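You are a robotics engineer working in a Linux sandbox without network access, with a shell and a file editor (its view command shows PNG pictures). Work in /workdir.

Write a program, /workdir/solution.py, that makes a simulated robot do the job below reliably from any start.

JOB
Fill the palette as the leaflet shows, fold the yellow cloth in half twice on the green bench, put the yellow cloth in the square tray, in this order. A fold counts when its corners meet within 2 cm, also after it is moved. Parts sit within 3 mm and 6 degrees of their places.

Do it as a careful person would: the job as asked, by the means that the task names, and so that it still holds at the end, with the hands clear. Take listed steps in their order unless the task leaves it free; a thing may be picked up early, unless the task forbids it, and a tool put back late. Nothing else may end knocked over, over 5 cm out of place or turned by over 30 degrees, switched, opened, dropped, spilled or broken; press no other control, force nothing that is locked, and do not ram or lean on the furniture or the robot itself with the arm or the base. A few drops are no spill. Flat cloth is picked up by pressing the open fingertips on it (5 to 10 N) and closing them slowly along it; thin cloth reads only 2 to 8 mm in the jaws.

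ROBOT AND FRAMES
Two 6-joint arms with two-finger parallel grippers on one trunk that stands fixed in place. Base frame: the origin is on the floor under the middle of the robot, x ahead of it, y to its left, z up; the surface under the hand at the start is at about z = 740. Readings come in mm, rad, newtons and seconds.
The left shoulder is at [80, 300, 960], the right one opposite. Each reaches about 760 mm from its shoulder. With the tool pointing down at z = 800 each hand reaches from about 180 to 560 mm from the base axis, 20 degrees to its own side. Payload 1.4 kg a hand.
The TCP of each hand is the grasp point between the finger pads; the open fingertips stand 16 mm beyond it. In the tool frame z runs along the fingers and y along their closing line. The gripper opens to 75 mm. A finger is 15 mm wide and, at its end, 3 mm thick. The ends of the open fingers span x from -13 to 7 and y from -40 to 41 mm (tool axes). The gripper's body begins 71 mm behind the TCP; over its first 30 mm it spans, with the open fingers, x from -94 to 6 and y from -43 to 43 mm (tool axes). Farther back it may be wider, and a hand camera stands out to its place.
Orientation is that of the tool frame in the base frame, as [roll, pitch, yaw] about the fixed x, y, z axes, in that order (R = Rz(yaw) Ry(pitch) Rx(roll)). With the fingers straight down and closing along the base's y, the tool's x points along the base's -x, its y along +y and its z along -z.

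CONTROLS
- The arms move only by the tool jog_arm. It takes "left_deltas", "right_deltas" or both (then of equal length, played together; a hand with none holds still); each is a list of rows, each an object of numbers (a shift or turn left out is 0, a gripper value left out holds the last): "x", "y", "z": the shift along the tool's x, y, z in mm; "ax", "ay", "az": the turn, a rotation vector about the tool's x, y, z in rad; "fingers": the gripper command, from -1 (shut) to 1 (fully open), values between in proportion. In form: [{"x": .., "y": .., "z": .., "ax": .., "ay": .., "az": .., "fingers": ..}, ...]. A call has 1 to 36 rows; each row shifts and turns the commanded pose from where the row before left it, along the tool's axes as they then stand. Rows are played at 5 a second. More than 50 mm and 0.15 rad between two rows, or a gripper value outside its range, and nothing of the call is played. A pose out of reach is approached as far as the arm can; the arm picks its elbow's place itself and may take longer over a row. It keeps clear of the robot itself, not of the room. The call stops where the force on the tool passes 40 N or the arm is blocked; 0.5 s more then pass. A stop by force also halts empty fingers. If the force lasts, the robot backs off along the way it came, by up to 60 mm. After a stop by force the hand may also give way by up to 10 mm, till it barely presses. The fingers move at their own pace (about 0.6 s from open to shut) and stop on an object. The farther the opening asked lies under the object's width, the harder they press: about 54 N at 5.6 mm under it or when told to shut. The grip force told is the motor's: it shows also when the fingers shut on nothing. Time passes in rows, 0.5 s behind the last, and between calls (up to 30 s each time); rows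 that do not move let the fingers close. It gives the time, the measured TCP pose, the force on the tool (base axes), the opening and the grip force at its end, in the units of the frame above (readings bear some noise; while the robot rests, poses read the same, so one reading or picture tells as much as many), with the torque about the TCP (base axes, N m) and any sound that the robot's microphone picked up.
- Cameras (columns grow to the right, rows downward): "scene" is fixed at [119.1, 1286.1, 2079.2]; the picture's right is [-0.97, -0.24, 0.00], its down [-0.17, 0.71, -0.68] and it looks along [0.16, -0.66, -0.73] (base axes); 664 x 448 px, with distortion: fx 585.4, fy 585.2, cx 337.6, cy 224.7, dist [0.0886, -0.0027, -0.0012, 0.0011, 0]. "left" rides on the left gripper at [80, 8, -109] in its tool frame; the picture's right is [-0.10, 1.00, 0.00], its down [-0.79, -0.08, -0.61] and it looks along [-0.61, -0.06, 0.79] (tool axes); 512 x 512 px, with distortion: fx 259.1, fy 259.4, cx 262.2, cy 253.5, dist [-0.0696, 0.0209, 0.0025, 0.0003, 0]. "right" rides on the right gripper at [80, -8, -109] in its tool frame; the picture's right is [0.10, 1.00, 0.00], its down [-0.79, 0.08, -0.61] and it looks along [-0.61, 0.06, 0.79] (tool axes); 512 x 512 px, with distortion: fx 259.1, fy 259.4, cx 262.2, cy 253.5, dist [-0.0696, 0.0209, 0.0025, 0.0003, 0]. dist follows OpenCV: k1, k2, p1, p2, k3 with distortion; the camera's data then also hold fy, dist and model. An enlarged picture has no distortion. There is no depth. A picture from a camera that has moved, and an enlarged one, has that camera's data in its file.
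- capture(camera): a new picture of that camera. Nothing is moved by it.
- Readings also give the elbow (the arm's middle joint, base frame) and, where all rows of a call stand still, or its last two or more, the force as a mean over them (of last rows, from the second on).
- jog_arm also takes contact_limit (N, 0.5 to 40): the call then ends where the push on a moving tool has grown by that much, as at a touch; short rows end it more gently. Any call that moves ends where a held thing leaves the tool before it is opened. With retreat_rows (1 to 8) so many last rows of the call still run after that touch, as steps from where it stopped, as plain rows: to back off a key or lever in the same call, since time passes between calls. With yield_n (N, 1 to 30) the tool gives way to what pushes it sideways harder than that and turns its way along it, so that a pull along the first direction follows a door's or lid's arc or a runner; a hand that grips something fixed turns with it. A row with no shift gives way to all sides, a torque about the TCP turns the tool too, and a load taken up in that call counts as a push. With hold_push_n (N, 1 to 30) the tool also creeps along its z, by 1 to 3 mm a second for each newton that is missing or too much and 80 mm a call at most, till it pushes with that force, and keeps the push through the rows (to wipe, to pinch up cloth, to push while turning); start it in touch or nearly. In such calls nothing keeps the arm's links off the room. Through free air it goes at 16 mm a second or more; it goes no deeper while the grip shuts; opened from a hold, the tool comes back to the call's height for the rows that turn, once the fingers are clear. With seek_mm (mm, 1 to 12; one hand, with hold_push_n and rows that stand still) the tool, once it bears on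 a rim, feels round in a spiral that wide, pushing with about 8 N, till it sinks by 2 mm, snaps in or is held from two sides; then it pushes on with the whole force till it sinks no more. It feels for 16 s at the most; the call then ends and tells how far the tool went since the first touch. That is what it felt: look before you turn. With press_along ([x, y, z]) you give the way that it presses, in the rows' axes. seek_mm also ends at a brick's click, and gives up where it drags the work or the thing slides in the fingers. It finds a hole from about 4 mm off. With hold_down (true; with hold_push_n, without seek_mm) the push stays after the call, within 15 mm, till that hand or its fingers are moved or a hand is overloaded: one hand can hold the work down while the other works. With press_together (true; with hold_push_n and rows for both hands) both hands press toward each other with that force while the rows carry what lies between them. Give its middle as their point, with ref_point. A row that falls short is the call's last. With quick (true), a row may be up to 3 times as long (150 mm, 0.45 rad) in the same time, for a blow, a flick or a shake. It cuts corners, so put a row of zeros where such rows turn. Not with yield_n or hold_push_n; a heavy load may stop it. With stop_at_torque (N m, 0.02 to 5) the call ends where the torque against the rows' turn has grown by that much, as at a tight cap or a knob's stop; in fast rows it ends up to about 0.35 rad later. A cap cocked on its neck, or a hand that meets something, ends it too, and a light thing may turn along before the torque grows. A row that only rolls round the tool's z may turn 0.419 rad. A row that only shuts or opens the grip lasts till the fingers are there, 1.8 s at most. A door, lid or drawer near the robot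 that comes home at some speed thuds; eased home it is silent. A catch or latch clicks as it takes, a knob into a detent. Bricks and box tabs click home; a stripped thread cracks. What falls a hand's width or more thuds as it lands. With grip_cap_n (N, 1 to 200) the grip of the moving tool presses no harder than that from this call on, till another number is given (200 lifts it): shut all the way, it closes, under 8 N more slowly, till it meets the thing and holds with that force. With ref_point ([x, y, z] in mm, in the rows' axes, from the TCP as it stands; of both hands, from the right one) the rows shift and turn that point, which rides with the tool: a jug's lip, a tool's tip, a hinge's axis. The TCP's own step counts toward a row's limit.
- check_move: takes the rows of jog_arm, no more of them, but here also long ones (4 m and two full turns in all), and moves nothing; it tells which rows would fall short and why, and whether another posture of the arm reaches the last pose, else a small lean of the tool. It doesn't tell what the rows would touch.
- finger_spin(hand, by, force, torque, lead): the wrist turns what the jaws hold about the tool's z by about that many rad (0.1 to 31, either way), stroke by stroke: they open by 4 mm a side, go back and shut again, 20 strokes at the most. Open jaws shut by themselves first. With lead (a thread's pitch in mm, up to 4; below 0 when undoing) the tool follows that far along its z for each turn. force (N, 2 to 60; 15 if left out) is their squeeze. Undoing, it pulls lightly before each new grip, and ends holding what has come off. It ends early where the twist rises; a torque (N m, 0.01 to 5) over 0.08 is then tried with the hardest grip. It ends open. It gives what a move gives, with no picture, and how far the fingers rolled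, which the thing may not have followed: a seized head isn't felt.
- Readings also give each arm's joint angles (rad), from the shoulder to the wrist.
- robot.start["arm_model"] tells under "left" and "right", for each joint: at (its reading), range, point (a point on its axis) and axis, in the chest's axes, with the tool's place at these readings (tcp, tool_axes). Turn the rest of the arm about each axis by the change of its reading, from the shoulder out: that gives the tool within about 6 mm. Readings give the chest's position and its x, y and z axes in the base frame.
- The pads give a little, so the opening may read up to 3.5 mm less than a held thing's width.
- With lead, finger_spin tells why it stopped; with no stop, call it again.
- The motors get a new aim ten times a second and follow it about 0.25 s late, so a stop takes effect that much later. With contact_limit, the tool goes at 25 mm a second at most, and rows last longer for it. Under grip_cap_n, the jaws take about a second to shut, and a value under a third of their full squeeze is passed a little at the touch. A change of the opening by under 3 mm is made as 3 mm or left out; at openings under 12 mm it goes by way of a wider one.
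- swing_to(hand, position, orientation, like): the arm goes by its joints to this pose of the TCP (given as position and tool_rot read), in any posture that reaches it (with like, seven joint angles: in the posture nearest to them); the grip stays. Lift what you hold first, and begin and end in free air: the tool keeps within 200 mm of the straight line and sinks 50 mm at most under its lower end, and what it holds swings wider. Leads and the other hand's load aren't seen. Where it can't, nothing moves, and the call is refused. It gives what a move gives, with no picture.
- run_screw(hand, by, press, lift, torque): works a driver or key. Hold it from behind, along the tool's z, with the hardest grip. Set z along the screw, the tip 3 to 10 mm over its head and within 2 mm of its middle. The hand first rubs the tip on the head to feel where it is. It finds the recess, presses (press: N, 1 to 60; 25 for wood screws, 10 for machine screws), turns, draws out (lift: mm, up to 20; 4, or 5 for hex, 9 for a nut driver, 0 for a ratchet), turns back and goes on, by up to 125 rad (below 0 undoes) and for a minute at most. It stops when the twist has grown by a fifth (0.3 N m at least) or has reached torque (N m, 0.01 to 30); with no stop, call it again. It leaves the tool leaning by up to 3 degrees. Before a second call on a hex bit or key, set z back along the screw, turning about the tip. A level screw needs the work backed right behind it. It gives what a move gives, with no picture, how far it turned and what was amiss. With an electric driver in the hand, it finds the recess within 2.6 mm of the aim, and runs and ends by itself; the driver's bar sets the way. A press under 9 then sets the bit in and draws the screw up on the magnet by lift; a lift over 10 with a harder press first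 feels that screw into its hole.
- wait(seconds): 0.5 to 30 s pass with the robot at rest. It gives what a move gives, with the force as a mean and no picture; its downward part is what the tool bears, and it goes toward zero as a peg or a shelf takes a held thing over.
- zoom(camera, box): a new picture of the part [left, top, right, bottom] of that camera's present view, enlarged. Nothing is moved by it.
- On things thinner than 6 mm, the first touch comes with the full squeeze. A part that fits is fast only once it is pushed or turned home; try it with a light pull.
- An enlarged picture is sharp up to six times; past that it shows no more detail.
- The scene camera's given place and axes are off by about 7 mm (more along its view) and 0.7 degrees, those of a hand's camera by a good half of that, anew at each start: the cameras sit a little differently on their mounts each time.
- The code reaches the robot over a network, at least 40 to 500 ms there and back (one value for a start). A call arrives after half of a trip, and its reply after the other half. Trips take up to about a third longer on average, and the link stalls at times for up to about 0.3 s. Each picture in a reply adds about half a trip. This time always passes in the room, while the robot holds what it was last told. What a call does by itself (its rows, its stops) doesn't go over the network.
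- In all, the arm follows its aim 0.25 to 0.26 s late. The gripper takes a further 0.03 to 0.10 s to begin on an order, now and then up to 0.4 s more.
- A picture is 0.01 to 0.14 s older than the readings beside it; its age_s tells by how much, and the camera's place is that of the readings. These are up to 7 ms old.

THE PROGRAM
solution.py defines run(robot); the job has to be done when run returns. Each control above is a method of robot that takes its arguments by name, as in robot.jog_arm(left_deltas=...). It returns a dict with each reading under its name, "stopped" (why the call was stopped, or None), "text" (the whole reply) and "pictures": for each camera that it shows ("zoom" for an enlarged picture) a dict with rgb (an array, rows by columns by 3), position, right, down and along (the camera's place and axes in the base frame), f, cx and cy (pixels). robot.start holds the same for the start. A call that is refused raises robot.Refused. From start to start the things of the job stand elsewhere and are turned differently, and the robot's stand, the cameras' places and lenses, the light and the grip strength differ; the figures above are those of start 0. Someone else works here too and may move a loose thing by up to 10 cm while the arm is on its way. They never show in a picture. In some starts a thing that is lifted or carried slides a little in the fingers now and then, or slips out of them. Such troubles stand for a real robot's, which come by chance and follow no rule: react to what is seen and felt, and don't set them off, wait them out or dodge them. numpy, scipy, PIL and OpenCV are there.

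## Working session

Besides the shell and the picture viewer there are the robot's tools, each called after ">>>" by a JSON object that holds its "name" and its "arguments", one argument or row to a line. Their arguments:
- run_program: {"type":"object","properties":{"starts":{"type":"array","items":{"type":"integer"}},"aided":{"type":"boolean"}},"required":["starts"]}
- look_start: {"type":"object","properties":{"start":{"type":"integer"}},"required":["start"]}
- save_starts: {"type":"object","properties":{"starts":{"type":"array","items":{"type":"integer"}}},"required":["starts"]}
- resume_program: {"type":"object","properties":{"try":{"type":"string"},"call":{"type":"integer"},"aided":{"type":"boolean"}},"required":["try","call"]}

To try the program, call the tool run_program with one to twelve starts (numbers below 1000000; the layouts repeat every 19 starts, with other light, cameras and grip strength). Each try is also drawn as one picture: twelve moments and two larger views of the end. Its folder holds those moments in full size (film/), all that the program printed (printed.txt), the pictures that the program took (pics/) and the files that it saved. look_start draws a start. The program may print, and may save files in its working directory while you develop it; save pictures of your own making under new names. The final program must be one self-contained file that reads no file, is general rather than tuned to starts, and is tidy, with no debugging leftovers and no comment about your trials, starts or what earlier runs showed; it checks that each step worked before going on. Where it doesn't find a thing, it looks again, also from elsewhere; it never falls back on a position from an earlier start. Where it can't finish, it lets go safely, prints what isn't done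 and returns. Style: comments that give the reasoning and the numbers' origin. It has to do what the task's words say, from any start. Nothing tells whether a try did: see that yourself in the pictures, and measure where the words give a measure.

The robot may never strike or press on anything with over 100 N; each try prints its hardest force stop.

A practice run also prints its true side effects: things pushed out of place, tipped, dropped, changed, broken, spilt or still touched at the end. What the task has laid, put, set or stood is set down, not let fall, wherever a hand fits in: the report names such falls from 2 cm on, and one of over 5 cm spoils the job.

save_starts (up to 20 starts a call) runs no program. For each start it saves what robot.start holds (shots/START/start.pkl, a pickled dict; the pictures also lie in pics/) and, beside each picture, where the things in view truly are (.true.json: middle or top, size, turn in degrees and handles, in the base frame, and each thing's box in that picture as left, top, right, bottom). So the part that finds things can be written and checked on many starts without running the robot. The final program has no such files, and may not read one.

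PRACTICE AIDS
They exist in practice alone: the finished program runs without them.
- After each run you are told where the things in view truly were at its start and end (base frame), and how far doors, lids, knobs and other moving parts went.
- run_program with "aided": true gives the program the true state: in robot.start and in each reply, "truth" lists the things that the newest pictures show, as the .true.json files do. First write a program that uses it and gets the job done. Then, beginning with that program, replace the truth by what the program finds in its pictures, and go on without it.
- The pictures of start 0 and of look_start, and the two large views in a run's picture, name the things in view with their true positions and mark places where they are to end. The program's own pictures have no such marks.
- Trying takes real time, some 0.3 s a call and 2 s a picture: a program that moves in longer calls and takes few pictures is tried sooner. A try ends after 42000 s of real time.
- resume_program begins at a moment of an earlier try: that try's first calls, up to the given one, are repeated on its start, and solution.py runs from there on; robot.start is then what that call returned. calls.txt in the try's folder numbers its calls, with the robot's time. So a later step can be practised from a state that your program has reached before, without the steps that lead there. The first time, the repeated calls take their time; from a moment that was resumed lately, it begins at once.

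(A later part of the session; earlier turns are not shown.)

```bash
cd /workdir && wc -l src/*.py && cat src/70_fold.py
```

```text
   364 src/10_base.py
   163 src/20_view.py
   247 src/30_calib.py
   262 src/35_bench.py
   228 src/40_pans.py
   338 src/45_fill.py
    50 src/50_tray.py
   247 src/60_clothsee.py
   767 src/70_fold.py
    66 src/90_run.py
  2732 total


# ------------------------------------------------------------------ spreading and folding the cloth

PRESS = 7.0   # N, within the 5 to 10 that flat cloth needs
BEYOND = 6.0  # the outer finger stands on the bench this far beyond the cloth, and ploughs its rim into the jaws
ASIDE = 25.0  # an edge is held this far from its corner
FLAP = 33.0   # so much cloth lies ahead of the jaws once it has unrolled from them and is stroked flat
STAGGER = 2.5  # the top layer is laid this far to the left, for in the second fold it has the shorter way
BITE = 36.0   # the jaws' opening at a rim
# How to plough: the jaws' opening, how far beyond the rim the outer finger stands, the rim's thickness, the push.
# A fold that four layers round stands higher, and lifts a finger that isn't pressed down hard.
RIM, FOLD = (BITE, BEYOND, 2.0, PRESS + 2), (58.0, 12.0, 2.3, 17.0)
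ONE_LAYER = 2.85  # a loop of one layer reads 1.6 to 2.8 mm in the jaws
PATIENCE = 50  # steps, of which undoing and redoing both folds takes about eight; after that a fold is left as it comes
RIGHTMOST = 42.0  # with the cloth's middle at this y, the upright left hand still reaches its right edge
ROOM = 38.0   # between cloth and palette: the cloth lands up to 15 mm off, and a border that touches is rucked up
PARTINGS = np.array([level(angle) for angle in np.pi / 2 + 0.15 * np.arange(-8, 9)])
# More lean toward the other hand, and lean away from the robot.
EASINGS = sorted(((lean, out) for lean in np.arange(-5, 8) / 10 for out in np.arange(10) / 10), key=lambda easing: abs(easing[0]) + easing[1])


def extents(arm, T):
    """How far a hand, its wrist and its shoulder reach toward the other arm's side, for each of the PARTINGS."""
    wrist = apply(arm.read_of(T), -WRIST_TO_TCP)
    along = arm.side * np.vstack([apply(T, hand_points(42)), wrist, arm.base]) @ PARTINGS.T
    along[-2] -= 75  # with a gap of 35 mm, the wrists stay 10 mm farther apart than the robot demands
    return -along.min(0)


class Hold:
    """Where the fingertips are to stand at an end of the cloth, and along which heading the jaws close there."""

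    def __init__(self, end, turn=0.0, aside=13.0):
        """At a flat corner they plough the edge that leaves its diagonal at `turn`; anything else they take from both sides."""
        self.end = end
        self.lean, self.floor = 0.0, BENCH  # the hand's lean, and the fingertips' height as read on the bench
        self.inset = np.zeros(3)            # from the outline's end to the corner that is meant
        self.steps, self.lead = (0, 0, 0), None  # for each pinch that is tried
        self.leeway = 0.2 if end.flat else 0.9   # by how much the jaws may be turned
        if end.flat:
            self.opening, self.aside, self.across, self.along = BITE, ASIDE, heading(end.inward) - turn, level(heading(end.inward) + turn)
        else:
            self.opening, self.aside, self.across, self.along = 44.0, aside, heading(end.inward) + np.pi / 2, end.inward
        self.tips = end.point + self.along * self.aside + level(self.across) * (self.opening / 2 - BEYOND) * end.flat

    def on_top(self, corner, spare):
        """Makes it a hold on the top layer alone, with `spare` room at the rim for jaws that close askew.

        The outer finger first passes too high for any rim, and then lower each time: what it meets first lies on top.
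        """
        self.inset, self.steps, self.lead = at_height(corner - self.end.point, 0), (-1.5, -0.5, 0.5, 1.5, 3.0), 2.0
        self.tips = self.tips + self.inset + self.along * spare + UP * self.end.height
        self.opening, self.leeway = self.opening + 2 * spare, self.leeway + spare / 10
        return self

    def moved_by(self, view):
        """How far from its place a picture from close by shows the end; None if it isn't there."""
        end = self.end
        # From afar, an end that stands high shows some way off along its length.
        # And the other hand's pinch may have dragged it by 40 mm.
        found = (outermost(view, end.point + end.inward * by + UP * end.height, -end.inward, reach) for by, reach in ((0, 32), (26, 32), (-26, 32), (0, 60)))
        last = next((point for point in found if point is not None), None)
        if last is not None and not end.flat:
            places = yellow_near(view, last, 36) - last
            aside = places[places @ end.inward < 17] @ level(self.across)
            last = last + level(self.across) * (aside.min() + aside.max()) / 2
            self.opening = np.clip(np.ptp(aside) + 14, 34, 56)
        return None if last is None else at_height(last - end.point, 0)


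class Folder:
    """Spreads the cloth between palette and tray, folds it twice and lays it in the tray."""

    def __init__(self, rig, palette):
        self.rig, self.palette, self.chance = rig, palette, np.random.default_rng(0)
        self.bench = self.cloth = None
        self.tray = self.tray_home = self.tray_aside = None
        self.place = None    # the middle of the spread cloth
        self.spot = None     # where to look for the cloth
        self.hem = None      # the x of the folded cloth's near edge
        self.line = None     # the y midway between the hands that hold it
        self.holds = {}
        self.used = []       # places where the jaws have just let go of the cloth
        self.missed = []     # and where they found nothing to take
        self.far_next = False
        self.folded = False  # well or not
        self.steps = 0
        self.rounds = 0      # of spreading, since the last fold
        self.tries = [0, 0]  # at the first fold and at the second
        self.top_corner = None
        self.stroked = False  # whether that has been stroked out since the second fold
        self.gap = None      # between the corners, as last seen

    # ---- making room

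    def look_round(self):
        self.bench = survey(self.rig, self.palette)
        self.tray = find_tray(self.bench.views)
        note('tray', self.tray[:3, 3], round(heading(self.tray[:3, 0]), 2), 'true', TRUTH['square tray']['centre'], TRUTH['square tray']['yaw'], 'log', len(LOG))  #dev

    def move_tray(self, goal, within, turn):
        """Slides the tray till it is seen to stand near a pose, for it may swivel in the jaws; tells whether it had to."""
        for slides in range(5):
            miss = inverse(goal) @ self.tray
            left_over = wrap(4 * heading(miss[:3, 0])) / 4
            if norm(miss[:3, 3]) < within and abs(left_over) < turn:
                return slides > 0
            self.rig.move(self.rig.left, above(self.rig.left), parked(self.rig.left))
            note('slide to', goal[:3, 3], round(heading(goal[:3, 0]), 2))  #dev
            try:
                slide_tray(self.rig, self.bench, self.tray, pose(goal[:3, 3], rot_z(-left_over) @ self.tray[:3, :3]))
            except Disturbed:
                note('TROUBLE slide', traceback.format_exc()[-200:])  #dev
                self.put_down()
            self.look_round()
        raise Disturbed("the tray doesn't go where it is wanted")

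    def plan_room(self):
        """Chooses where the cloth is to lie, and where the tray is to stand meanwhile, to the right of it."""
        self.look_round()
        bench, points = self.bench, Bench.grid.points(BENCH)
        x, y = points[..., 0], points[..., 1]
        self.hem = max(bench.near + 42, 295)  # nearer than that, a hand's camera meets the robot
        board = ndimage.binary_opening(bench.wood & (self.out_from_tray(points) > 25) & (bench.to_cloth > 12), iterations=4)
        by_palette, by_board = (y[thing & (x > 240) & (x < self.hem + SIDE) & (y > 0)].min(initial=400) - SIDE / 2 for thing in (bench.palette, board))
        # Each hand has to reach the other one's side of the cloth; for that, its edge may lie on the thin board.
        middle = np.clip(min(by_palette - ROOM + 4, by_board - 10), RIGHTMOST, 65)
        # Where the leaflet stands close, the open cloth has to lie nearer than the folded one.
        far = bench.far[abs(y[:, 0] - middle) < SIDE / 2].min()
        self.spot = self.place = np.array([np.clip(far - SIDE - 10, max(bench.near + 35, 245), self.hem) + SIDE / 2, middle, BENCH])
        # The tray's middle stays 50 mm from the bench's end, which pictures show up to 15 mm too far out.
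        aside = max(bench.right_end + 65, min(middle - SIDE / 2 - 75 - TRAY_HALF, self.tray[1, 3]))
        self.tray_home, self.tray_aside = self.tray, pose([self.hem + 86, aside, TRAY_FLOOR])
        note('room', self.place, 'end', round(bench.right_end))  #dev

    def out_from_tray(self, points):
        """How far points lie outside the tray's walls."""
        return np.abs(apply(inverse(self.tray), points)[..., :2]).max(-1) - TRAY_HALF

    def floor_at(self, point):
        return TRAY_FLOOR if self.out_from_tray(point) < 0 else BENCH

    # ---- taking hold

    def ways_to(self, arm, hold):
        """The poses, each with its cost, in which the fingers come down on a hold beside the palette and the tray."""
        ways = []
        for turn in np.linspace(-hold.leeway, hold.leeway, 2 * round(hold.leeway / 0.3) + 1):
            for cost, T in stances(self.bench, arm, hold.tips, hold.across + turn):
                fingers = apply(T, finger_points(hold.opening))
                on_palette = within(*apply(inverse(self.palette), fingers).T[:2], np.add(PALETTE_HALF, 3))
                on_wall = abs(self.out_from_tray(fingers) + TRAY_WALL / 2) < 8
                if not (on_palette | on_wall).any():
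                    ways.append((cost + 0.9 * abs(turn), T))
        return ways

    def grips_for(self, holds):
        """The cheapest stances ({arm: pose}) for holds ({arm: Hold}) that leave a gap between the hands, or None."""
        arms, costs, poses = self.rig.arms, [], []
        tips = [holds[arm].tips if arm in holds else tips_of(arm.pose) for arm in arms]
        for arm in arms:
            # Each hand has to face the other one, or the edge between them twists.
            line = unit(tips[1] - tips[0]) * arm.side
            ways = [(cost, T) for cost, T in self.ways_to(arm, holds[arm]) if level(yaw_of(T)) @ line > -0.2] if arm in holds else [(0, arm.pose)]
            costs.append([cost for cost, _ in ways])
            poses.append([T for _, T in ways])
        if not all(poses):
            return None
        reach = [np.array([extents(arm, T) for T in each]) for arm, each in zip(arms, poses)]
        cost = np.add.outer(*costs)
        cost[(reach[0][:, None] + reach[1][None]).min(2) > -35] = np.inf
        best = np.unravel_index(cost.argmin(), cost.shape)
        return {arm: each[index] for arm, each, index in zip(arms, poses, best) if arm in holds} if cost[best] < np.inf else None

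    def is_fresh(self, point):
        return all(norm(point - other) > 25 for other in self.missed)

    def pairs(self):
        """Pairs of ends, the likeliest neighbouring corners first: (holds, 1 if the cloth lies on the robot's side of them, else -1)."""
        cloth, pairs = self.cloth, []
        ends = [end for end in cloth.ends() if self.is_fresh(end.point)]
        for left, right in ((a, b) for a in ends for b in ends if a.point[1] > b.point[1] + 60):
            line = right.point - left.point
            beyond = np.mean((cloth.points - left.point) @ np.cross(UP, line) > 0)
            # Neighbours are at most a side apart, and have most of the cloth on one side of their line.
            cost = 3.5 * max(0, min(beyond, 1 - beyond) - 0.2) + max(0, norm(line) - SIDE + 18) / 28 - norm(line) / 180
            cost += 1.2 * max(0, abs(heading(line) + np.pi / 2) - 0.4)
            # A pleat or twist that was held only falls out when the cloth hangs from its other ends.
            cost += sum(0.9 * any(norm(end.point - point) < 70 for point in self.used) - end.merit for end in (left, right))
            cost += 0.2 * min(self.rounds, 3) * self.chance.normal()  # the same choice might lead to the same heap again
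            way = 1 if beyond < 0.5 else -1
            # Laid down away from the robot, the cloth turns its untouched corners to the hands.
            pairs.append((cost - 0.25 * way, left, right, way))
        for _, left, right, way in sorted(pairs, key=lambda pair: pair[0])[:8]:
            for ends in product(left.forms(), right.forms()):
                yield {arm: Hold(end, arm.side * way * np.pi / 4) for arm, end in zip(self.rig.arms, ends)}, way

    def catch(self, arm, T, hold):
        """Pinches an end of the cloth, after a close look at it, till the jaws hold it."""
        rig = self.rig
        self.missed.append(hold.end.point)
        for step in hold.steps:
            rig.move(arm, above(arm, BENCH + 40, T), opening=hold.opening)
            moved = hold.moved_by(rig.look(arm, hold.end.point, 140))
            note('  sight', arm.name, hold.end.flat, hold.end.point, moved, 'true', min(own() - hold.end.point, key=norm), 'log', len(LOG) - 1)  #dev
            if moved is None:
                raise Disturbed("the cloth isn't where it was")
            hold.tips, hold.end.point = hold.tips + moved, hold.end.point + moved
            T = (self.grips_for({arm: hold}) or {arm: eased(arm, shifted(T, moved))})[arm]
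            if norm(rot_vector(T[:3, :3].T @ arm.pose[:3, :3])) > 0.2:
                rig.move(arm, above(arm, BENCH + 40, T))
            before = own()  #dev
            pinch(rig, arm, T, hold.opening, PRESS, T[:3, 1] * [1, 1, 0] * np.sign(T[:3, 1] @ level(hold.across)), step, hold.lead)
            slid, w0 = tips_of(arm.pose) - tips_of(T), arm.width  #dev
            # A finger that skids far takes the cloth along.
            hold.floor, aside = tips_of(arm.pose)[2], (tips_of(arm.pose) - hold.end.point - hold.inset) @ hold.along
            hold.aside = np.clip(aside, ASIDE - 3, ASIDE + 6) if hold.end.flat else aside
            rig.play({arm: [above(arm, BENCH + 22, arm.pose)]}, step=10)
            note('  pinch', arm.name, 'slid', slid, 'w', w0, arm.width, 'lean', round(np.arccos(-T[2, 2]), 2), 'yaw', round(yaw_of(T) / DEG), 'held', min(apply(inverse(arm.pose), own()), key=norm))  #dev
            if step: DEV_TOP(arm, step, hold, before)  #dev
            if arm.width > 0.7:
                hold.lean = np.arcsin(T[:3, 2] @ level(yaw_of(T)))
                self.holds[arm], self.folded = hold, False
                self.missed.pop()
                return
            rig.fingers([arm], 30, 2)
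            rig.move(arm, above(arm, BENCH + 40, arm.pose), step=15)
            hold.tips, hold.opening = hold.tips + (level(hold.across) if hold.end.flat else hold.end.inward) * 2, hold.opening + 4
        raise Disturbed("the jaws don't catch the cloth")

    def take(self, holds):
< truncated lines 245-539 >
...ew(self):
        """Takes the two upper corners of the doubled cloth as they were held for the fold."""
        holds = {}
        for arm in self.rig.arms:
            self.make_way(self.rig.other(arm))
            holds[arm] = self.top_hold(arm, -arm.side * np.pi / 4, 1.5)
        return self.hang_and_lay(-1) if self.take(holds) else self.fetch()

    def open_up(self):
        """Undoes both folds: takes the two upper corners, which are neighbours, by the edge between them, and lays the cloth out."""
        rig, (way, far) = self.rig, self.cloth.axes()
        left, right = rig.arms
        self.make_way(right)
        hold = self.top_hold(left, np.pi / 4, 4, 4)
        rig.move(left, above(left), parked(left))
        if not self.take({right: hold}):
            return self.fetch()
        # Turned back along the diagonal, the top corner lays bare the next one. The hand leans away, to make room.
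        site = tips_of(right.pose) - UP * 22
        rig.move(right, *[right.within_reach(on_tips(site + share * (far * 80 - way * 120) + UP * up, hand_down(yaw, lean)))
                          for share, up, yaw, lean in ((0.4, 60, 0.6, 0.45), (1, 50, 1.3, 0.85))], step=18)
        say('bared'); scene_at(rig, site + [60, -60, 0], 400)  #dev
        if not self.take({left: self.top_hold(left, np.pi / 4, 3, 4)}):
            raise Disturbed("the hand can't get at the cloth")
        self.lay_out(self.hang(self.place[0] - 100), 1)

    # ---- the second fold, and the tray

    def sideways(self, arm, tips, way, pitch=0.0, lean=0.0):
        """A hand's pose with the jaws closing along `way`, and pitched toward it; more, or leant outward, where the reach needs it."""
        for more, out in EASINGS:
            T = pitched(on_tips(tips, hand_down(heading(way) - np.pi / 2, lean + out)), way, pitch + arm.side * more)
            if more >= 0 and self.bench.allows(arm, T, BENCH + 33, 0.05, 24):
                return T
        raise Disturbed("a point is out of reach")

    def ploughing(self, arm, rim, way, opening, beyond, lean):
        """The level stance from which a hand ploughs a rim; it is turned, and at last leant, where the reach needs it."""
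        for more, turn in sorted(((more, turn) for more in np.arange(14) / 20 for turn in np.arange(-5, 5) / 10), key=lambda each: each[0] + 0.4 * abs(each[1])):
            closing = level(heading(way) + turn)
            T = on_tips(rim + closing * (opening / 2 - beyond - 4 * abs(turn)), hand_down(heading(closing) - np.pi / 2, lean + more))
            stroke = [pitched(shifted(T, closing * go + UP * up), -closing, tilt) for go, up, tilt in ((0, -8, 0.05), (0, 14, 0.05), (opening / 3, 0, 0.17))]
            if all(self.bench.allows(arm, each, BENCH + 10, 0.03, opening) for each in stroke):
                return T
        raise Disturbed("the cloth's rim is out of reach")

    def plough(self, arm, corner, along, way, least, manner=RIM, lean=0.0):
        """Takes all layers at the cloth's right edge, `along` it from a corner, till the jaws read `least`; `way` points into the cloth.

        Gives the corner's place, on the flat cloth, from the line that the jaws hold.
        """
        rig, (bite, beyond, thickness, force) = self.rig, manner
        for opening in bite + np.array([0, 4, 8]):
            rig.move(arm, above(arm, BENCH + 45, self.ploughing(arm, corner + along, way, opening, beyond, lean)), opening=opening)
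            view = rig.look(arm, corner + along, 200)
            # Far from the corner, only the rim counts.
            corner = outermost(view, corner, -unit(way + unit(along)), 65) if norm(along) < 50 else corner
            rim = None if corner is None else outermost(view, corner + along, -way, 40, 8)
            if rim is None:
                raise Disturbed("the cloth isn't where it was")
            corner = at_height(corner, BENCH)
            corner = corner + way * ((rim - corner) @ way)
            note('  rim', arm.name, 'corner', corner, 'log', len(LOG) - 1); before = own()  #dev
            T = self.ploughing(arm, corner + along, way, opening, beyond, lean)
            # The cloth stays with the inner finger from where that comes down.
            down = pinch(rig, arm, T, opening, force, level(yaw_of(T) + np.pi / 2), thickness, 2.0)
            held = at_height(corner - tips_of(down) - down[:3, 1] * opening / 2, 0)
            note('  PLOUGH', arm.name, opening, 'w', arm.width, 'down', tips_of(down) - tips_of(T), 'slid', tips_of(arm.pose) - tips_of(down), 'lean', round(np.arccos(-T[2, 2]), 2), round(yaw_of(T), 2), (own() - before)[IDX].astype(int).tolist(), 'corner', held[:2], 'held', DEV_HELD(arm))  #dev
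            rig.play({arm: [above(arm, tips_of(arm.pose)[2] + 14, arm.pose)]}, step=10)
            if arm.width > least:
                return held
            self.let_go([arm])
        raise Disturbed("the jaws don't catch the cloth")

    def sight_corner(self, arm, guess, way, onward, reach):
        """Where a corner of the cloth would lie if it were flat, from its two edges; these run back from it against `way` and along `onward`."""
        view = self.rig.look(arm, guess + (onward - way) * 20, 230)
        tip = outermost(view, guess, unit(way - onward), reach)
        if tip is None:
            return None
        edges = [outermost(view, tip + along * 40, out, 35, 6) for along, out in ((-way, -onward), (onward, way))]
        note('   sight', arm.name, 'tip', tip, 'edges', edges, 'true', min(own(), key=lambda p: norm(p - tip) + p[2]), 'log', len(LOG) - 1)  #dev
        hem, side = (tip if edge is None else edge for edge in edges)
        return at_height(hem + way * ((side - hem) @ way), BENCH)

    def fold_again(self):
        """Turns the right half of the doubled cloth over onto the left half, like a page.

        The left hand takes the two corners: it can end with its fingers pointing back along the
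        page, which then slides out of them without a bend. The right hand takes the first fold's end.
        """
        rig, frame = self.rig, self.cloth.frame()
        left, right = rig.arms
        way, far = self.cloth.axes()
        TAG[0] = 'fold2'  #dev
        lower = frame[3] - way * 12  # outlines show too large, and the plough drags the cloth a little
        draw_back(rig)
        rig.move_both({left: [self.sideways(left, frame[0] + way * 60 + far * 30 + UP * 110, way)],
                       right: [self.sideways(right, frame[1] - way * 130 + UP * 110, way, 0, -0.3)]}, opening=40)
        corner = self.plough(left, frame[0], far * 26, way, 2.35)
        self.tries[1], self.stroked = self.tries[1] + 1, False
        starts = {left: at_height(tips_of(left.pose), BENCH)}
        rig.move(left, self.sideways(left, starts[left] + way * 8 + UP * 28, way, 0.15), step=12)
        report('  lifted'); note('   held', DEV_HELD(left)); rig.look(left, starts[left] + corner * 0.6, 130)  #dev
        # Pitched to the left, this hand makes room for the other one. It draws the fold's end along a little.
        rig.move(left, self.sideways(left, starts[left] + way * 30 + UP * 34, way, 0.68, 0.1), step=12)
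        self.plough(right, frame[1] + (way - far) * 20, -far * 20, way, 1.2, lean=-0.2)
        # The edge between the hands has 15 to 20 mm of slack. Pulled taut, it would fling them apart when one lets go.
        starts[right] = at_height(tips_of(right.pose), BENCH) + far * 15
        span = (starts[right] - tips_of(left.pose)) @ far
        # From the lower corners to each hand, once the page lies flat. Upper corners that fall a little short leave the lower ones in view.
        holds = {left: way * (corner @ way + 16) - far * (corner @ far - 3)}
        holds[right] = far * (holds[left] @ far + span) - way * 37
        # How each hand is pitched and leant, at the start and at the end.
        turns = {left: np.array([(0.68, 0.1), (0.8, 0.0)]), right: np.array([(-0.55, -0.2), (-0.7, 0.1)])}

        def over(short, up):
            """The hands' poses `short` of where the cloth in their jaws would end on the lower corners."""
            share = 1 - short / (SIDE - 64)
            return {arm: self.sideways(arm, start + share * (lower + holds[arm] - start) + UP * max(up, 26 * (arm is right)), way,
                                       *turns[arm][0] + share * (turns[arm][1] - turns[arm][0])) for arm, start in starts.items()}

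        def go(*stations, step=22):
            rig.move_both({arm: [over(*station)[arm] for station in stations] for arm in rig.arms}, step=step)
            if min(left.width, right.width) < 1:
                raise Disturbed("the cloth slipped out of a hand")

        go((210, 60), step=15)
        report('  up'); note('   held', DEV_HELD(left), 'span', round(span))  #dev
        # The fold rolls only one way, so the page stays slack till the lower corners have been seen.
        go((170, 88), (130, 96), (95, 88), (70, 80), (50, 62), (34, 46))
        seen = self.sight_corner(left, lower, way, far, 40)
        report('  close'); note('   lower', lower, 'seen', seen, 'holds', holds[left][:2], 'held', DEV_HELD(left))  #dev
        lower = lower if seen is None or norm(seen - lower) > 30 else seen
        go((14, 26), (0, 14), step=12)
        rig.settle({left: over(0, 14)[left]}, 2.5, 1)
        report('  over'); note('   tips', [tips_of(arm.pose) for arm in rig.arms], 'off', [tips_of(arm.pose) - tips_of(over(0, 14)[arm]) for arm in rig.arms]); rig.look(left, lower, 180)  #dev
        # The hind finger stands while the jaws open, and the fold's end unrolls ahead of it.
        T = right.within_reach(shifted(right.pose, right.pose[:3, 1] * 8))
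        right.aim = right.read
        rig.play({right: [T]}, step=8, opening=22)
        for by in (UP * 45 - way * 15, UP * 90 - way * 110):
            rig.play({right: [right.within_reach(shifted(T, by))]}, step=20)
        report('  right off')  #dev
        left.aim = left.read
        T = shifted(left.pose, -left.pose[:3, 1] * 7)
        rig.play({left: [left.within_reach(T)]}, step=7, opening=17)
        rig.play({left: [left.within_reach(shifted(T, way * go + UP * up)) for go, up in ((34, 12), (50, 50))]}, step=10)
        self.spot = lower + (far - way) * SIDE / 4
        say('fold2'); rig.look(left, lower, 180)  #dev
        rig.move(right, above(right), parked(right))
        iron(rig, self.bench, left, lower - way * 3 + far * 22, way)
        say('iron2')  #dev

    def put_in_tray(self):
        """Brings the tray up to the folded cloth, and draws the cloth over the wall by the middle of its last fold.

        The hand is pitched toward the cloth. That rolls the fold up into a stiff rod, which takes all layers along alike.
        """
        rig, arm, frame = self.rig, self.rig.left, self.cloth.frame()
        way, far = self.cloth.axes()
        TAG[0] = 'tray'  #dev
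        middle = (frame[0] + frame[1]) / 2
        goal = pose(at_height(middle - way * (TRAY_HALF + 32), TRAY_FLOOR), rot_z(heading(far)))
        goal[0, 3] = max(goal[0, 3], self.bench.near + TRAY_HALF - 15)
        self.move_tray(goal, 14, 0.1)
        rig.move_both({rig.right: [parked(rig.right)], arm: [self.sideways(arm, middle + way * 30 + UP * 110, way)]}, opening=40)
        along, pitch = VARIANT()  #dev
        self.plough(arm, frame[0], far * along, way, 2.0, FOLD)
        start = at_height(tips_of(arm.pose), BENCH)
        # The cloth trails 115 mm behind the jaws and unrolls 40 mm ahead of them, in a tray that is 208 mm wide inside.
        inside = at_height(self.tray[:3, 3] - way * 45 - start + far * ((start - middle) @ far), 0)
        self.spot = self.tray[:3, 3]
        for share, up in ((-0.03, 26), (0.03, 42), (0.12, 58), (0.3, 58), (0.45, 58), (0.62, 54), (0.8, 50), (0.92, 40), (1, 26)):
            rig.move(arm, self.sideways(arm, start + share * inside + UP * up, way, pitch), step=16)
            report('   drag %.2f' % share)  #dev
        self.let_go([arm], 26)
        say('tray')  #dev

    # ---- the steps

    def meets(self, what, gap, most):
        """Notes and tells how far apart corners are seen, and whether that will do."""
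        self.gap = gap
        print(f"{what}: the corners are {gap:.0f} mm apart." if gap < np.inf else f"{what}: no corner lies flat on top.")
        return gap < most or self.steps > PATIENCE

    def advance(self, stalled):
        """Looks at the cloth and does what comes next; tells whether it lies folded in the tray."""
        rig = self.rig
        TAG[0] = 'look'  #dev
        cloth = self.cloth = see_cloth(rig, self.spot)
        DEV_SEEN(self)  #dev
        self.holds, self.spot = {}, cloth.middle
        in_tray, sound = self.out_from_tray(cloth.middle) < 0, self.folded and not stalled
        # The job allows 20 mm, and the pictures show some less than there is. Every try leaves kinks,
        # so the next is less and less likely to be better.
        first, second = 18 + self.tries[0], min(16.5 + self.tries[1], 19.0)
        if sound and in_tray:
            TAG[0] = 'intray'  #dev
            if self.out_from_tray(cloth.frame()).max() < 12 and self.meets("In the tray", self.gap_at(rig.left), second + 1):
                return True
        elif sound and cloth.lies_as(SIDE / 2, SIDE / 2):
            TAG[0] = 'stack'  #dev
            if self.meets("Second fold", self.stack_gap(), second):
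                return self.put_in_tray()
        elif sound and cloth.lies_as(SIDE, SIDE / 2):
            TAG[0] = 'check1'  #dev
            if all(self.meets(f"First fold, {arm.name}", self.gap_at(arm, 1.25), first) for arm in rig.arms):
                return self.fold_again()
        TAG[0] = 'open' if self.folded else 'round%d' % self.rounds  #dev
        # Both hands have to reach a folded cloth in the tray, so the tray goes only just out of the way.
        aside = pose([self.tray_aside[0, 3], self.place[1] - SIDE / 2 - 40 - TRAY_HALF, TRAY_FLOOR]) if sound and in_tray else self.tray_aside
        if self.move_tray(aside, 22, 0.14):
            self.spot = self.tray[:3, 3] if in_tray else self.spot
            self.cloth = see_cloth(rig, self.spot)
        if sound and np.ptp(cloth.frame()[[0, 3], 1]) > 0.75 * SIDE:
            print("The fold is made anew.")
            self.fold_anew()
        elif sound:
            print("The cloth is opened up again.")
            self.open_up()
        elif in_tray or stalled:
            self.fetch()
        else:
            self.spread()

    def fold_into_tray(self):
        mishaps = 0  # in a row
        while self.steps < PATIENCE + 14:
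            self.steps += 1
            try:
                if self.advance(mishaps % 4 == 3):
                    return
                mishaps = 0
            except Disturbed as error:
                print(f"Looking again: {error}.")
                trouble(error)  #dev
                mishaps += 1
                self.put_down()
        raise GiveUp("the cloth doesn't come to lie folded in the tray")
```

```bash
cd /workdir && cat src/90_run.py && cat exp/e43.py && cat exp/dev3.py && cat mk3.sh final.sh
```

```text
# ------------------------------------------------------------------ the job

FILL, FOLD_TWICE, INTO_TRAY, TIDY_UP = "fill the palette", "fold the cloth twice", "put the cloth in the tray", "put tray and palette back"


def free_hands(rig):
    for arm in rig.arms:
        rig.fingers([arm], max(arm.opening, 30))
        step_aside(rig, arm, 50)


def insist(rig, step, *arguments):
    """Takes a step that looks for itself, up to three times."""
    for _ in range(2):
        try:
            return step(*arguments)
        except Disturbed as error:
            print(f"Looking again: {error}.")
            trouble(error)  #dev
            free_hands(rig)
    return step(*arguments)


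def do_job(rig, to_do):
    """Takes the steps in their order, and strikes each off the list once it is seen to be done."""
    filler = Filler(rig, insist(rig, calibrate, rig))
    filler.fill()
    to_do.remove(FILL)

    # Where the palette's end lies in the cloth's place, it is pushed aside for the while.
    home = filler.palette[1, 3]
    end = apply(filler.palette, PALETTE_CORNERS)[:, 1].min()
    insist(rig, filler.slide_palette, home + max(0, RIGHTMOST + SIDE / 2 + ROOM + 4 - end))
    folder = Folder(rig, filler.palette)
    try:
        insist(rig, folder.plan_room)
        folder.fold_into_tray()
        to_do.remove(INTO_TRAY)
        if folder.gap < 20:
            to_do.remove(FOLD_TWICE)
    finally:
        TAG[0] = 'home'  #dev
        if folder.tray_home is not None:
            insist(rig, folder.move_tray, folder.tray_home, 20, 0.2)
        insist(rig, filler.slide_palette, home)
        to_do.remove(TIDY_UP)

    # The cloth may have brushed a pan out of its well.
    insist(rig, filler.check_palette)
    if len(filler.seated) < len(STEPS):
        to_do.append(FILL)
        filler.fill()
        to_do.remove(FILL)


def run(robot):
    rig, to_do = Rig(robot), [FILL, FOLD_TWICE, INTO_TRAY, TIDY_UP]
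    try:
        do_job(rig, to_do)
    except (GiveUp, Disturbed, robot.Refused) as error:
        trouble(error)  #dev
        print(f"Stopped: {error}.")
    print(f"Not done: {', '.join(to_do)}." if to_do else "The job is done.")
    free_hands(rig)
# the real loop; after a success the cloth is undone and folded again
LIMIT[:]=[5000,25,3000]
def main(rig,pal):
    F=ready(rig,pal); mishaps=0; force=[False]; g=F.gap_at
    F.gap_at=lambda *a: 999 if force[0] else g(*a)
    while True:
        try:
            force[0]&=F.folded
            if F.advance(mishaps%4==3): STORY.append('\n DONE true %.0f real %d\n'%(gaps_true()[-1],time.time()-T0)); force[0]=True
            mishaps=0
        except Disturbed as e: trouble(e); mishaps+=1; F.put_down()


# ---- dev helpers
import pickle,time,os,traceback
np.set_printoptions(precision=1,suppress=True,linewidth=200)
LOG=[]; TAG=['']; _D=dict(centre=[0,0,0],yaw=0,tilt=0,own_corners=[[0,0,0]]*4,lies_open=0,top_z=0); TRUTH={k:dict(_D) for k in ('yellow cloth','square tray','china palette','no paint')}; LIMIT=[6000,60,6500]; TROUBLES=[0]; T0=time.time()
class Spy:
    def __init__(s,robot): s.r=robot; s.start=robot.start; s.Refused=robot.Refused; s.time=robot.start.get('time',0); s.note(robot.start); s.last=robot.start
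    def note(s,r):
        for t in r.get('truth') or []:
            if 'centre' in t: TRUTH[t['name']]=t
        s.time=r.get('time',s.time); s.last=r
        if 'time' in r: s.reading=r
    def __getattr__(s,n):
        f=getattr(s.r,n)
        def g(**k):
            s.calls=s.__dict__.get('calls',0)+1
            if s.time-s.start.get('time',0)>LIMIT[0] or time.time()-T0>LIMIT[2]: raise KeyboardInterrupt('watchdog time')
            if TROUBLES[0]>LIMIT[1]: raise KeyboardInterrupt('watchdog troubles')
            r=f(**k); s.note(r)
            if 'time' in r and 'yellow cloth' in TRUTH: print(s.calls,TAG[0],r['time'],r['left_position'],r['right_position'],r['left_gripper_width'],r['right_gripper_width'],r['left_ft_force'][2],r['right_ft_force'][2],TRUTH['yellow cloth']['own_corners'],file=open('trace.txt','a'))
            odd=[x for x in r if len(x)>22 and 'joint' not in x and 'times' not in x]
            if odd or r.get('stopped'): note('  call',s.calls,n,r.get('stopped'),[(x,r[x]) for x in odd])
            return r
        return g
_look=Rig.look
def look(self,arm,*a):
    v=_look(self,arm,*a)
    LOG.append(dict(cam=arm.name,tag=TAG[0],pic=dict(rgb=v.rgb,f=v.focal[0],fy=v.focal[1],cx=v.centre[0],cy=v.centre[1],dist=v.dist),read=v.read,width=v.width,errors=arm.errors.copy(),given=arm.given_mount,wb=arm.white_balance,
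        truth={k:dict(t) for k,t in TRUTH.items()},time=self.robot.time,call=self.robot.__dict__.get('calls',0),poses={a.name:a.pose for a in self.arms},widths={a.name:a.width for a in self.arms}))
    v.index=len(LOG)-1
    return v
Rig.look=look
class Jpg:
    def __init__(s,a): s.b=cv2.imencode('.jpg',np.ascontiguousarray(a),[cv2.IMWRITE_JPEG_QUALITY,93,cv2.IMWRITE_JPEG_SAMPLING_FACTOR,cv2.IMWRITE_JPEG_SAMPLING_FACTOR_444])[1]
    def __reduce__(s): return cv2.imdecode,(s.b,1)
def save(**k): pickle.dump([dict(l,pic=dict(l['pic'],rgb=Jpg(l['pic']['rgb']))) for l in LOG],open('log.pkl','wb')); pickle.dump(k,open('state.pkl','wb'))
def true_pose(name):
    t=TRUTH[name]; return pose(t['centre'],rot_z(t['yaw']*DEG))
START=int(os.path.basename(os.getcwd()).split('start')[-1].split('_')[0]) if 'start' in os.path.basename(os.getcwd()) else -1
def scene(rig,box=None,tag=None):
    p=(rig.robot.capture(camera='scene')['pictures']['scene'] if box is None else rig.robot.zoom(camera='scene',box=box)['pictures']['zoom'])
    LOG.append(dict(cam='scene',tag=tag or TAG[0],pic=p,truth={k:dict(t) for k,t in TRUTH.items()},time=rig.robot.time,call=rig.robot.calls))
def scene_at(rig,p,size=500,tag=None):
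    c=rig.robot.start['pictures']['scene']
    q=apply(inverse(camera_pose(c)),p); u=q[:2]/q[2]*c['f']+[c['cx'],c['cy']]; h=size/2/q[2]*c['f']
    u=np.clip(u,h,[664-h,448-h]); scene(rig,[int(u[0]-h),int(u[1]-h),int(u[0]+h),int(u[1]+h)],tag)
def own(): return np.array(TRUTH['yellow cloth']['own_corners'])
STATE={}
def note(*a):
    TROUBLES[0]+=str(a[0]).startswith('TROUBLE'); print(*a,file=open('notes.txt','a'))
def pan_errs(pans):
    o=[]
    for p in pans:
        tn=min([k for k in TRUTH if 'paint' in k],key=lambda k:norm(p.middle-TRUTH[k]['centre'])); u=TRUTH[tn]
        o.append(f"{p.hue}/{tn.split()[0]} {p.middle-u['centre']} {np.arccos(p.pose[2,2])/DEG:.0f}/{u['tilt']} {p.shade:.2f}")
    return o
def report(tag):
    C=own(); t=TRUTH['yellow cloth']; D=sorted(norm(C[i]-C[j]) for i in range(4) for j in range(i))
    note(tag,C.astype(int).tolist(),'d',np.round(D).astype(int),t['lies_open'],t['top_z'])
    return D
IDX=[0,1,2,3]
_report=report
def report(tag):
    C=own()
    if tag=='  back':
        o=np.argsort(C[:,2]); h,t=sorted(o[:2],key=lambda i:-C[i,1]),sorted(o[2:],key=lambda i:-C[i,1]); IDX[:]=[h[0],t[0],t[1],h[1]]
    if not IDX or TAG[0].startswith('round'): return _report(tag)
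    C=C[IDX]; t=TRUTH['yellow cloth']; D=sorted(norm(C[i]-C[j]) for i in range(4) for j in range(i)); I=lambda v:np.round(v).astype(int).tolist()
    if D[-1]>200: note(tag,'L1',I(C[0]),'2-1',I(C[1]-C[0]),'| L4',I(C[3]),'3-4',I(C[2]-C[3]),'d',I([norm(C[1]-C[0]),norm(C[2]-C[3])]),'top',t['top_z'],'log',len(LOG))
    else: note(tag,'L1',I(C[0]),'2',I(C[1]-C[0]),'3',I(C[2]-C[0]),'4',I(C[3]-C[0]),'max',I(D[-1]),'top',t['top_z'],'log',len(LOG))
    return D
def trouble(e): note('TROUBLE',e,[(f.name,f.lineno) for f in traceback.extract_tb(e.__traceback__)][1:])
def DEV_HELD(arm): return apply(inverse(arm.pose),own()[IDX][2:]).round().astype(int).tolist()

STORY=[]
def gaps_true():
    C=own(); return sorted(norm(C[i]-C[j]) for i in range(4) for j in range(i))
def DEV_GAP(gaps):
    D=gaps_true(); report('   true'); STORY.append('%s[%s|%d]'%(TAG[0][:2],'/'.join('%.0f'%g for g in gaps),D[-1] if D[-1]<150 else D[1]))
def DEV_SEEN(F):
    c=F.cloth; f=c.frame(); TAG[0]='round' if not F.folded else 'look'; report('SEEN'); TAG[0]='look'
    note('  area %.2f'%(c.area/SIDE**2),c.whole,norm(f-np.roll(f,1,0)),'call',F.rig.robot.calls,'log',len(LOG),'t',F.rig.robot.time,'real',round(time.time()-T0))
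    for k in c.corners: note('    ',k.point[:2],'h %.0f doubt %.1f true %.0f'%(k.height,k.doubt,norm(own()[:,:2]-k.point[:2]).min()))
def _mark(cls,name,letter):
    f=getattr(cls,name)
    def g(*a,**k):
        STORY.append(letter)
        try: return f(*a,**k)
        except Disturbed: STORY.append('!'); raise
    setattr(cls,name,g)
for _n,_l in (('spread','s'),('fetch','fetch'),('open_up','open'),('fold_anew','anew'),('fold_once','F1'),('fold_again','F2'),('put_in_tray','T')): _mark(Folder,_n,_l)
_plan=Folder.plan_room
def _plan_room(F): STORY.append('pans(t%d,r%d,tr%d)'%(F.rig.robot.time,time.time()-T0,TROUBLES[0])); _plan(F)
Folder.plan_room=_plan_room
def setup(robot,fresh=False):
    "rig with the calibration cached for this start"
    robot=Spy(robot); f=f'/workdir/cal/{START}.pkl'
    if os.path.exists(f) and not fresh:
        c=pickle.load(open(f,'rb'))
        if 'left' not in robot.start.get('pictures',{}) or 'right' not in robot.start['pictures']:
            robot.start=dict(robot.wait(seconds=.5)); robot.start['pictures']={n:dict(p,rgb=np.zeros((512,512,3),'u1')) for n,p in c['pics'].items()}
        rig=Rig(robot)
        for a in rig.arms: a.given_mount=c[a.name]['given']; a.set_errors(c[a.name]['errors']); a.white_balance=c[a.name]['wb']
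        return rig,c['pal']
    rig=Rig(robot); TAG[0]='cal'; pal=calibrate(rig)
    pics={n:{k:v for k,v in robot.start['pictures'][n].items() if k!='rgb'} for n in ('left','right')}
    c={a.name:dict(given=a.given_mount,errors=a.errors,wb=a.white_balance) for a in rig.arms}|dict(pal=pal,pics=pics)
    pickle.dump(c,open('cal.pkl','wb'))
    try: pickle.dump(c,open(f,'wb'))
    except Exception as e: print('cannot cache',e)
    return rig,pal
def dev_clear(F):
    "carries pans that lie in the cloth's place onto the palette"
    rig=F.rig; a=rig.left; k=0
    for n,t in list(TRUTH.items()):
        if 'paint pan' not in n or t['centre'][1]>F.place[1]+SIDE/2+32 or F.bench.grid.sample(F.bench.to_cloth,np.array([t['centre']]))[0]<1 or t['centre'][1]>F.palette[1,3]-112 and t['centre'][1]>F.place[1]+SIDE/2+20: continue
        p=np.array(t['centre'],float); T=stance(F.bench,a,at_height(p,max(744,t['foot_top_z'][1]-12)),t['yaw']*DEG)
        if T is None: continue
        rig.move(a,above(a,BENCH+70),above(a,BENCH+70,T),shifted(T,UP*25),opening=42); rig.play({a:[T]},step=15); rig.fingers([a],0)
        rig.play({a:[above(a,BENCH+70),leaning(a,apply(F.palette,[-60+45*(k%3),25-50*(k//3),0])*[1,1,0]+UP*(BENCH+70),0),leaning(a,apply(F.palette,[-60+45*(k%3),25-50*(k//3),0])*[1,1,0]+UP*(BENCH+24),0)]}); rig.fingers([a],45); k+=1
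    rig.move(a,above(a)); note('cleared',k)

RNG=np.random.default_rng(START+1000*int(os.path.basename(os.getcwd())[:3]) if START>=0 else 0)
def say(tag):
    "true corner offsets into the story"
    C=own()[IDX]; I=lambda v:','.join('%d'%round(x) for x in v); D=gaps_true(); report(tag)
    STORY.append('\n %s '%tag+('%s | %s'%(I(C[1]-C[0]),I(C[2]-C[3])) if D[-1]>150 else '%s | %s | %s = %d'%(I(C[1]-C[0]),I(C[2]-C[0]),I(C[3]-C[0]),D[-1])))
def ready(rig,pal):
    F=Folder(rig,pal); F.plan_room(); dev_clear(F); end=apply(pal,PALETTE_CORNERS)[:,1].min(); by=RIGHTMOST+SIDE/2+ROOM+4-end
    if by>9:
        G=Filler(rig,pal); G.bench=F.bench
        def chk(): 
            rig.move(rig.left,above(rig.left)); rig.robot.capture(camera='scene'); t=TRUTH['china palette']; t=t if t['centre'][0] else dict(centre=pal[:3,3]+[0,by,0],yaw=heading(pal[:3,0])/DEG); d=wrap(2*(t['yaw']*DEG-heading(pal[:3,0])))/2
            G.palette=pose(at_height(t['centre'],PALETTE_TOP),rot_z(d)@pal[:3,:3])
        G.check_palette=chk; G.slide_palette(pal[1,3]+by); F.palette=G.palette; F.plan_room()
    F.move_tray(F.tray_aside,22,.14); return F
def until(F,done,rounds):
    for _ in range(rounds):
        if done(): return True
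        try: F.advance(False)
        except Disturbed as e: trouble(e); F.put_down()
    return done()
def run(robot):
    rig=None
    try:
        rig,pal=setup(robot); main(rig,pal)
    except (Exception,KeyboardInterrupt) as e:
        tb=traceback.extract_tb(e.__traceback__); print('EXC',repr(e)[:150],[(f.name,f.lineno) for f in tb][1:])
    finally:
        print(' '.join(STORY),'| real',round(time.time()-T0),file=open('story.txt','w')); save()

def VARIANT():
    v=[(70,.8),(52,1.0)][RNG.integers(2)]; STORY.append('v%d'%v[0]); return v
def DEV_TOP(arm,step,hold,before):
    P=apply(inverse(arm.pose),own()[IDX]); d=own()[IDX]-before[IDX]
    note('  TOP',arm.name,'step',step,'w',arm.width,'inset',hold.inset[:2],'moved',np.round(d).astype(int).tolist(),'in tool',np.round(P).astype(int).tolist())
    STORY.append('%s%.1f:%.1f'%(arm.name[0],step,arm.width))
#!/bin/sh
# dev build of an experiment on the cloth
cd /workdir; cat src/[1-8]*.py exp/dev3.py "$@" > solution.py; python3 exp/names.py solution.py
#!/bin/sh
# the tidy build
cd /workdir; { cat head.txt; cat src/*.py | grep -v '#dev'; } > solution.py; python3 exp/names.py solution.py
```

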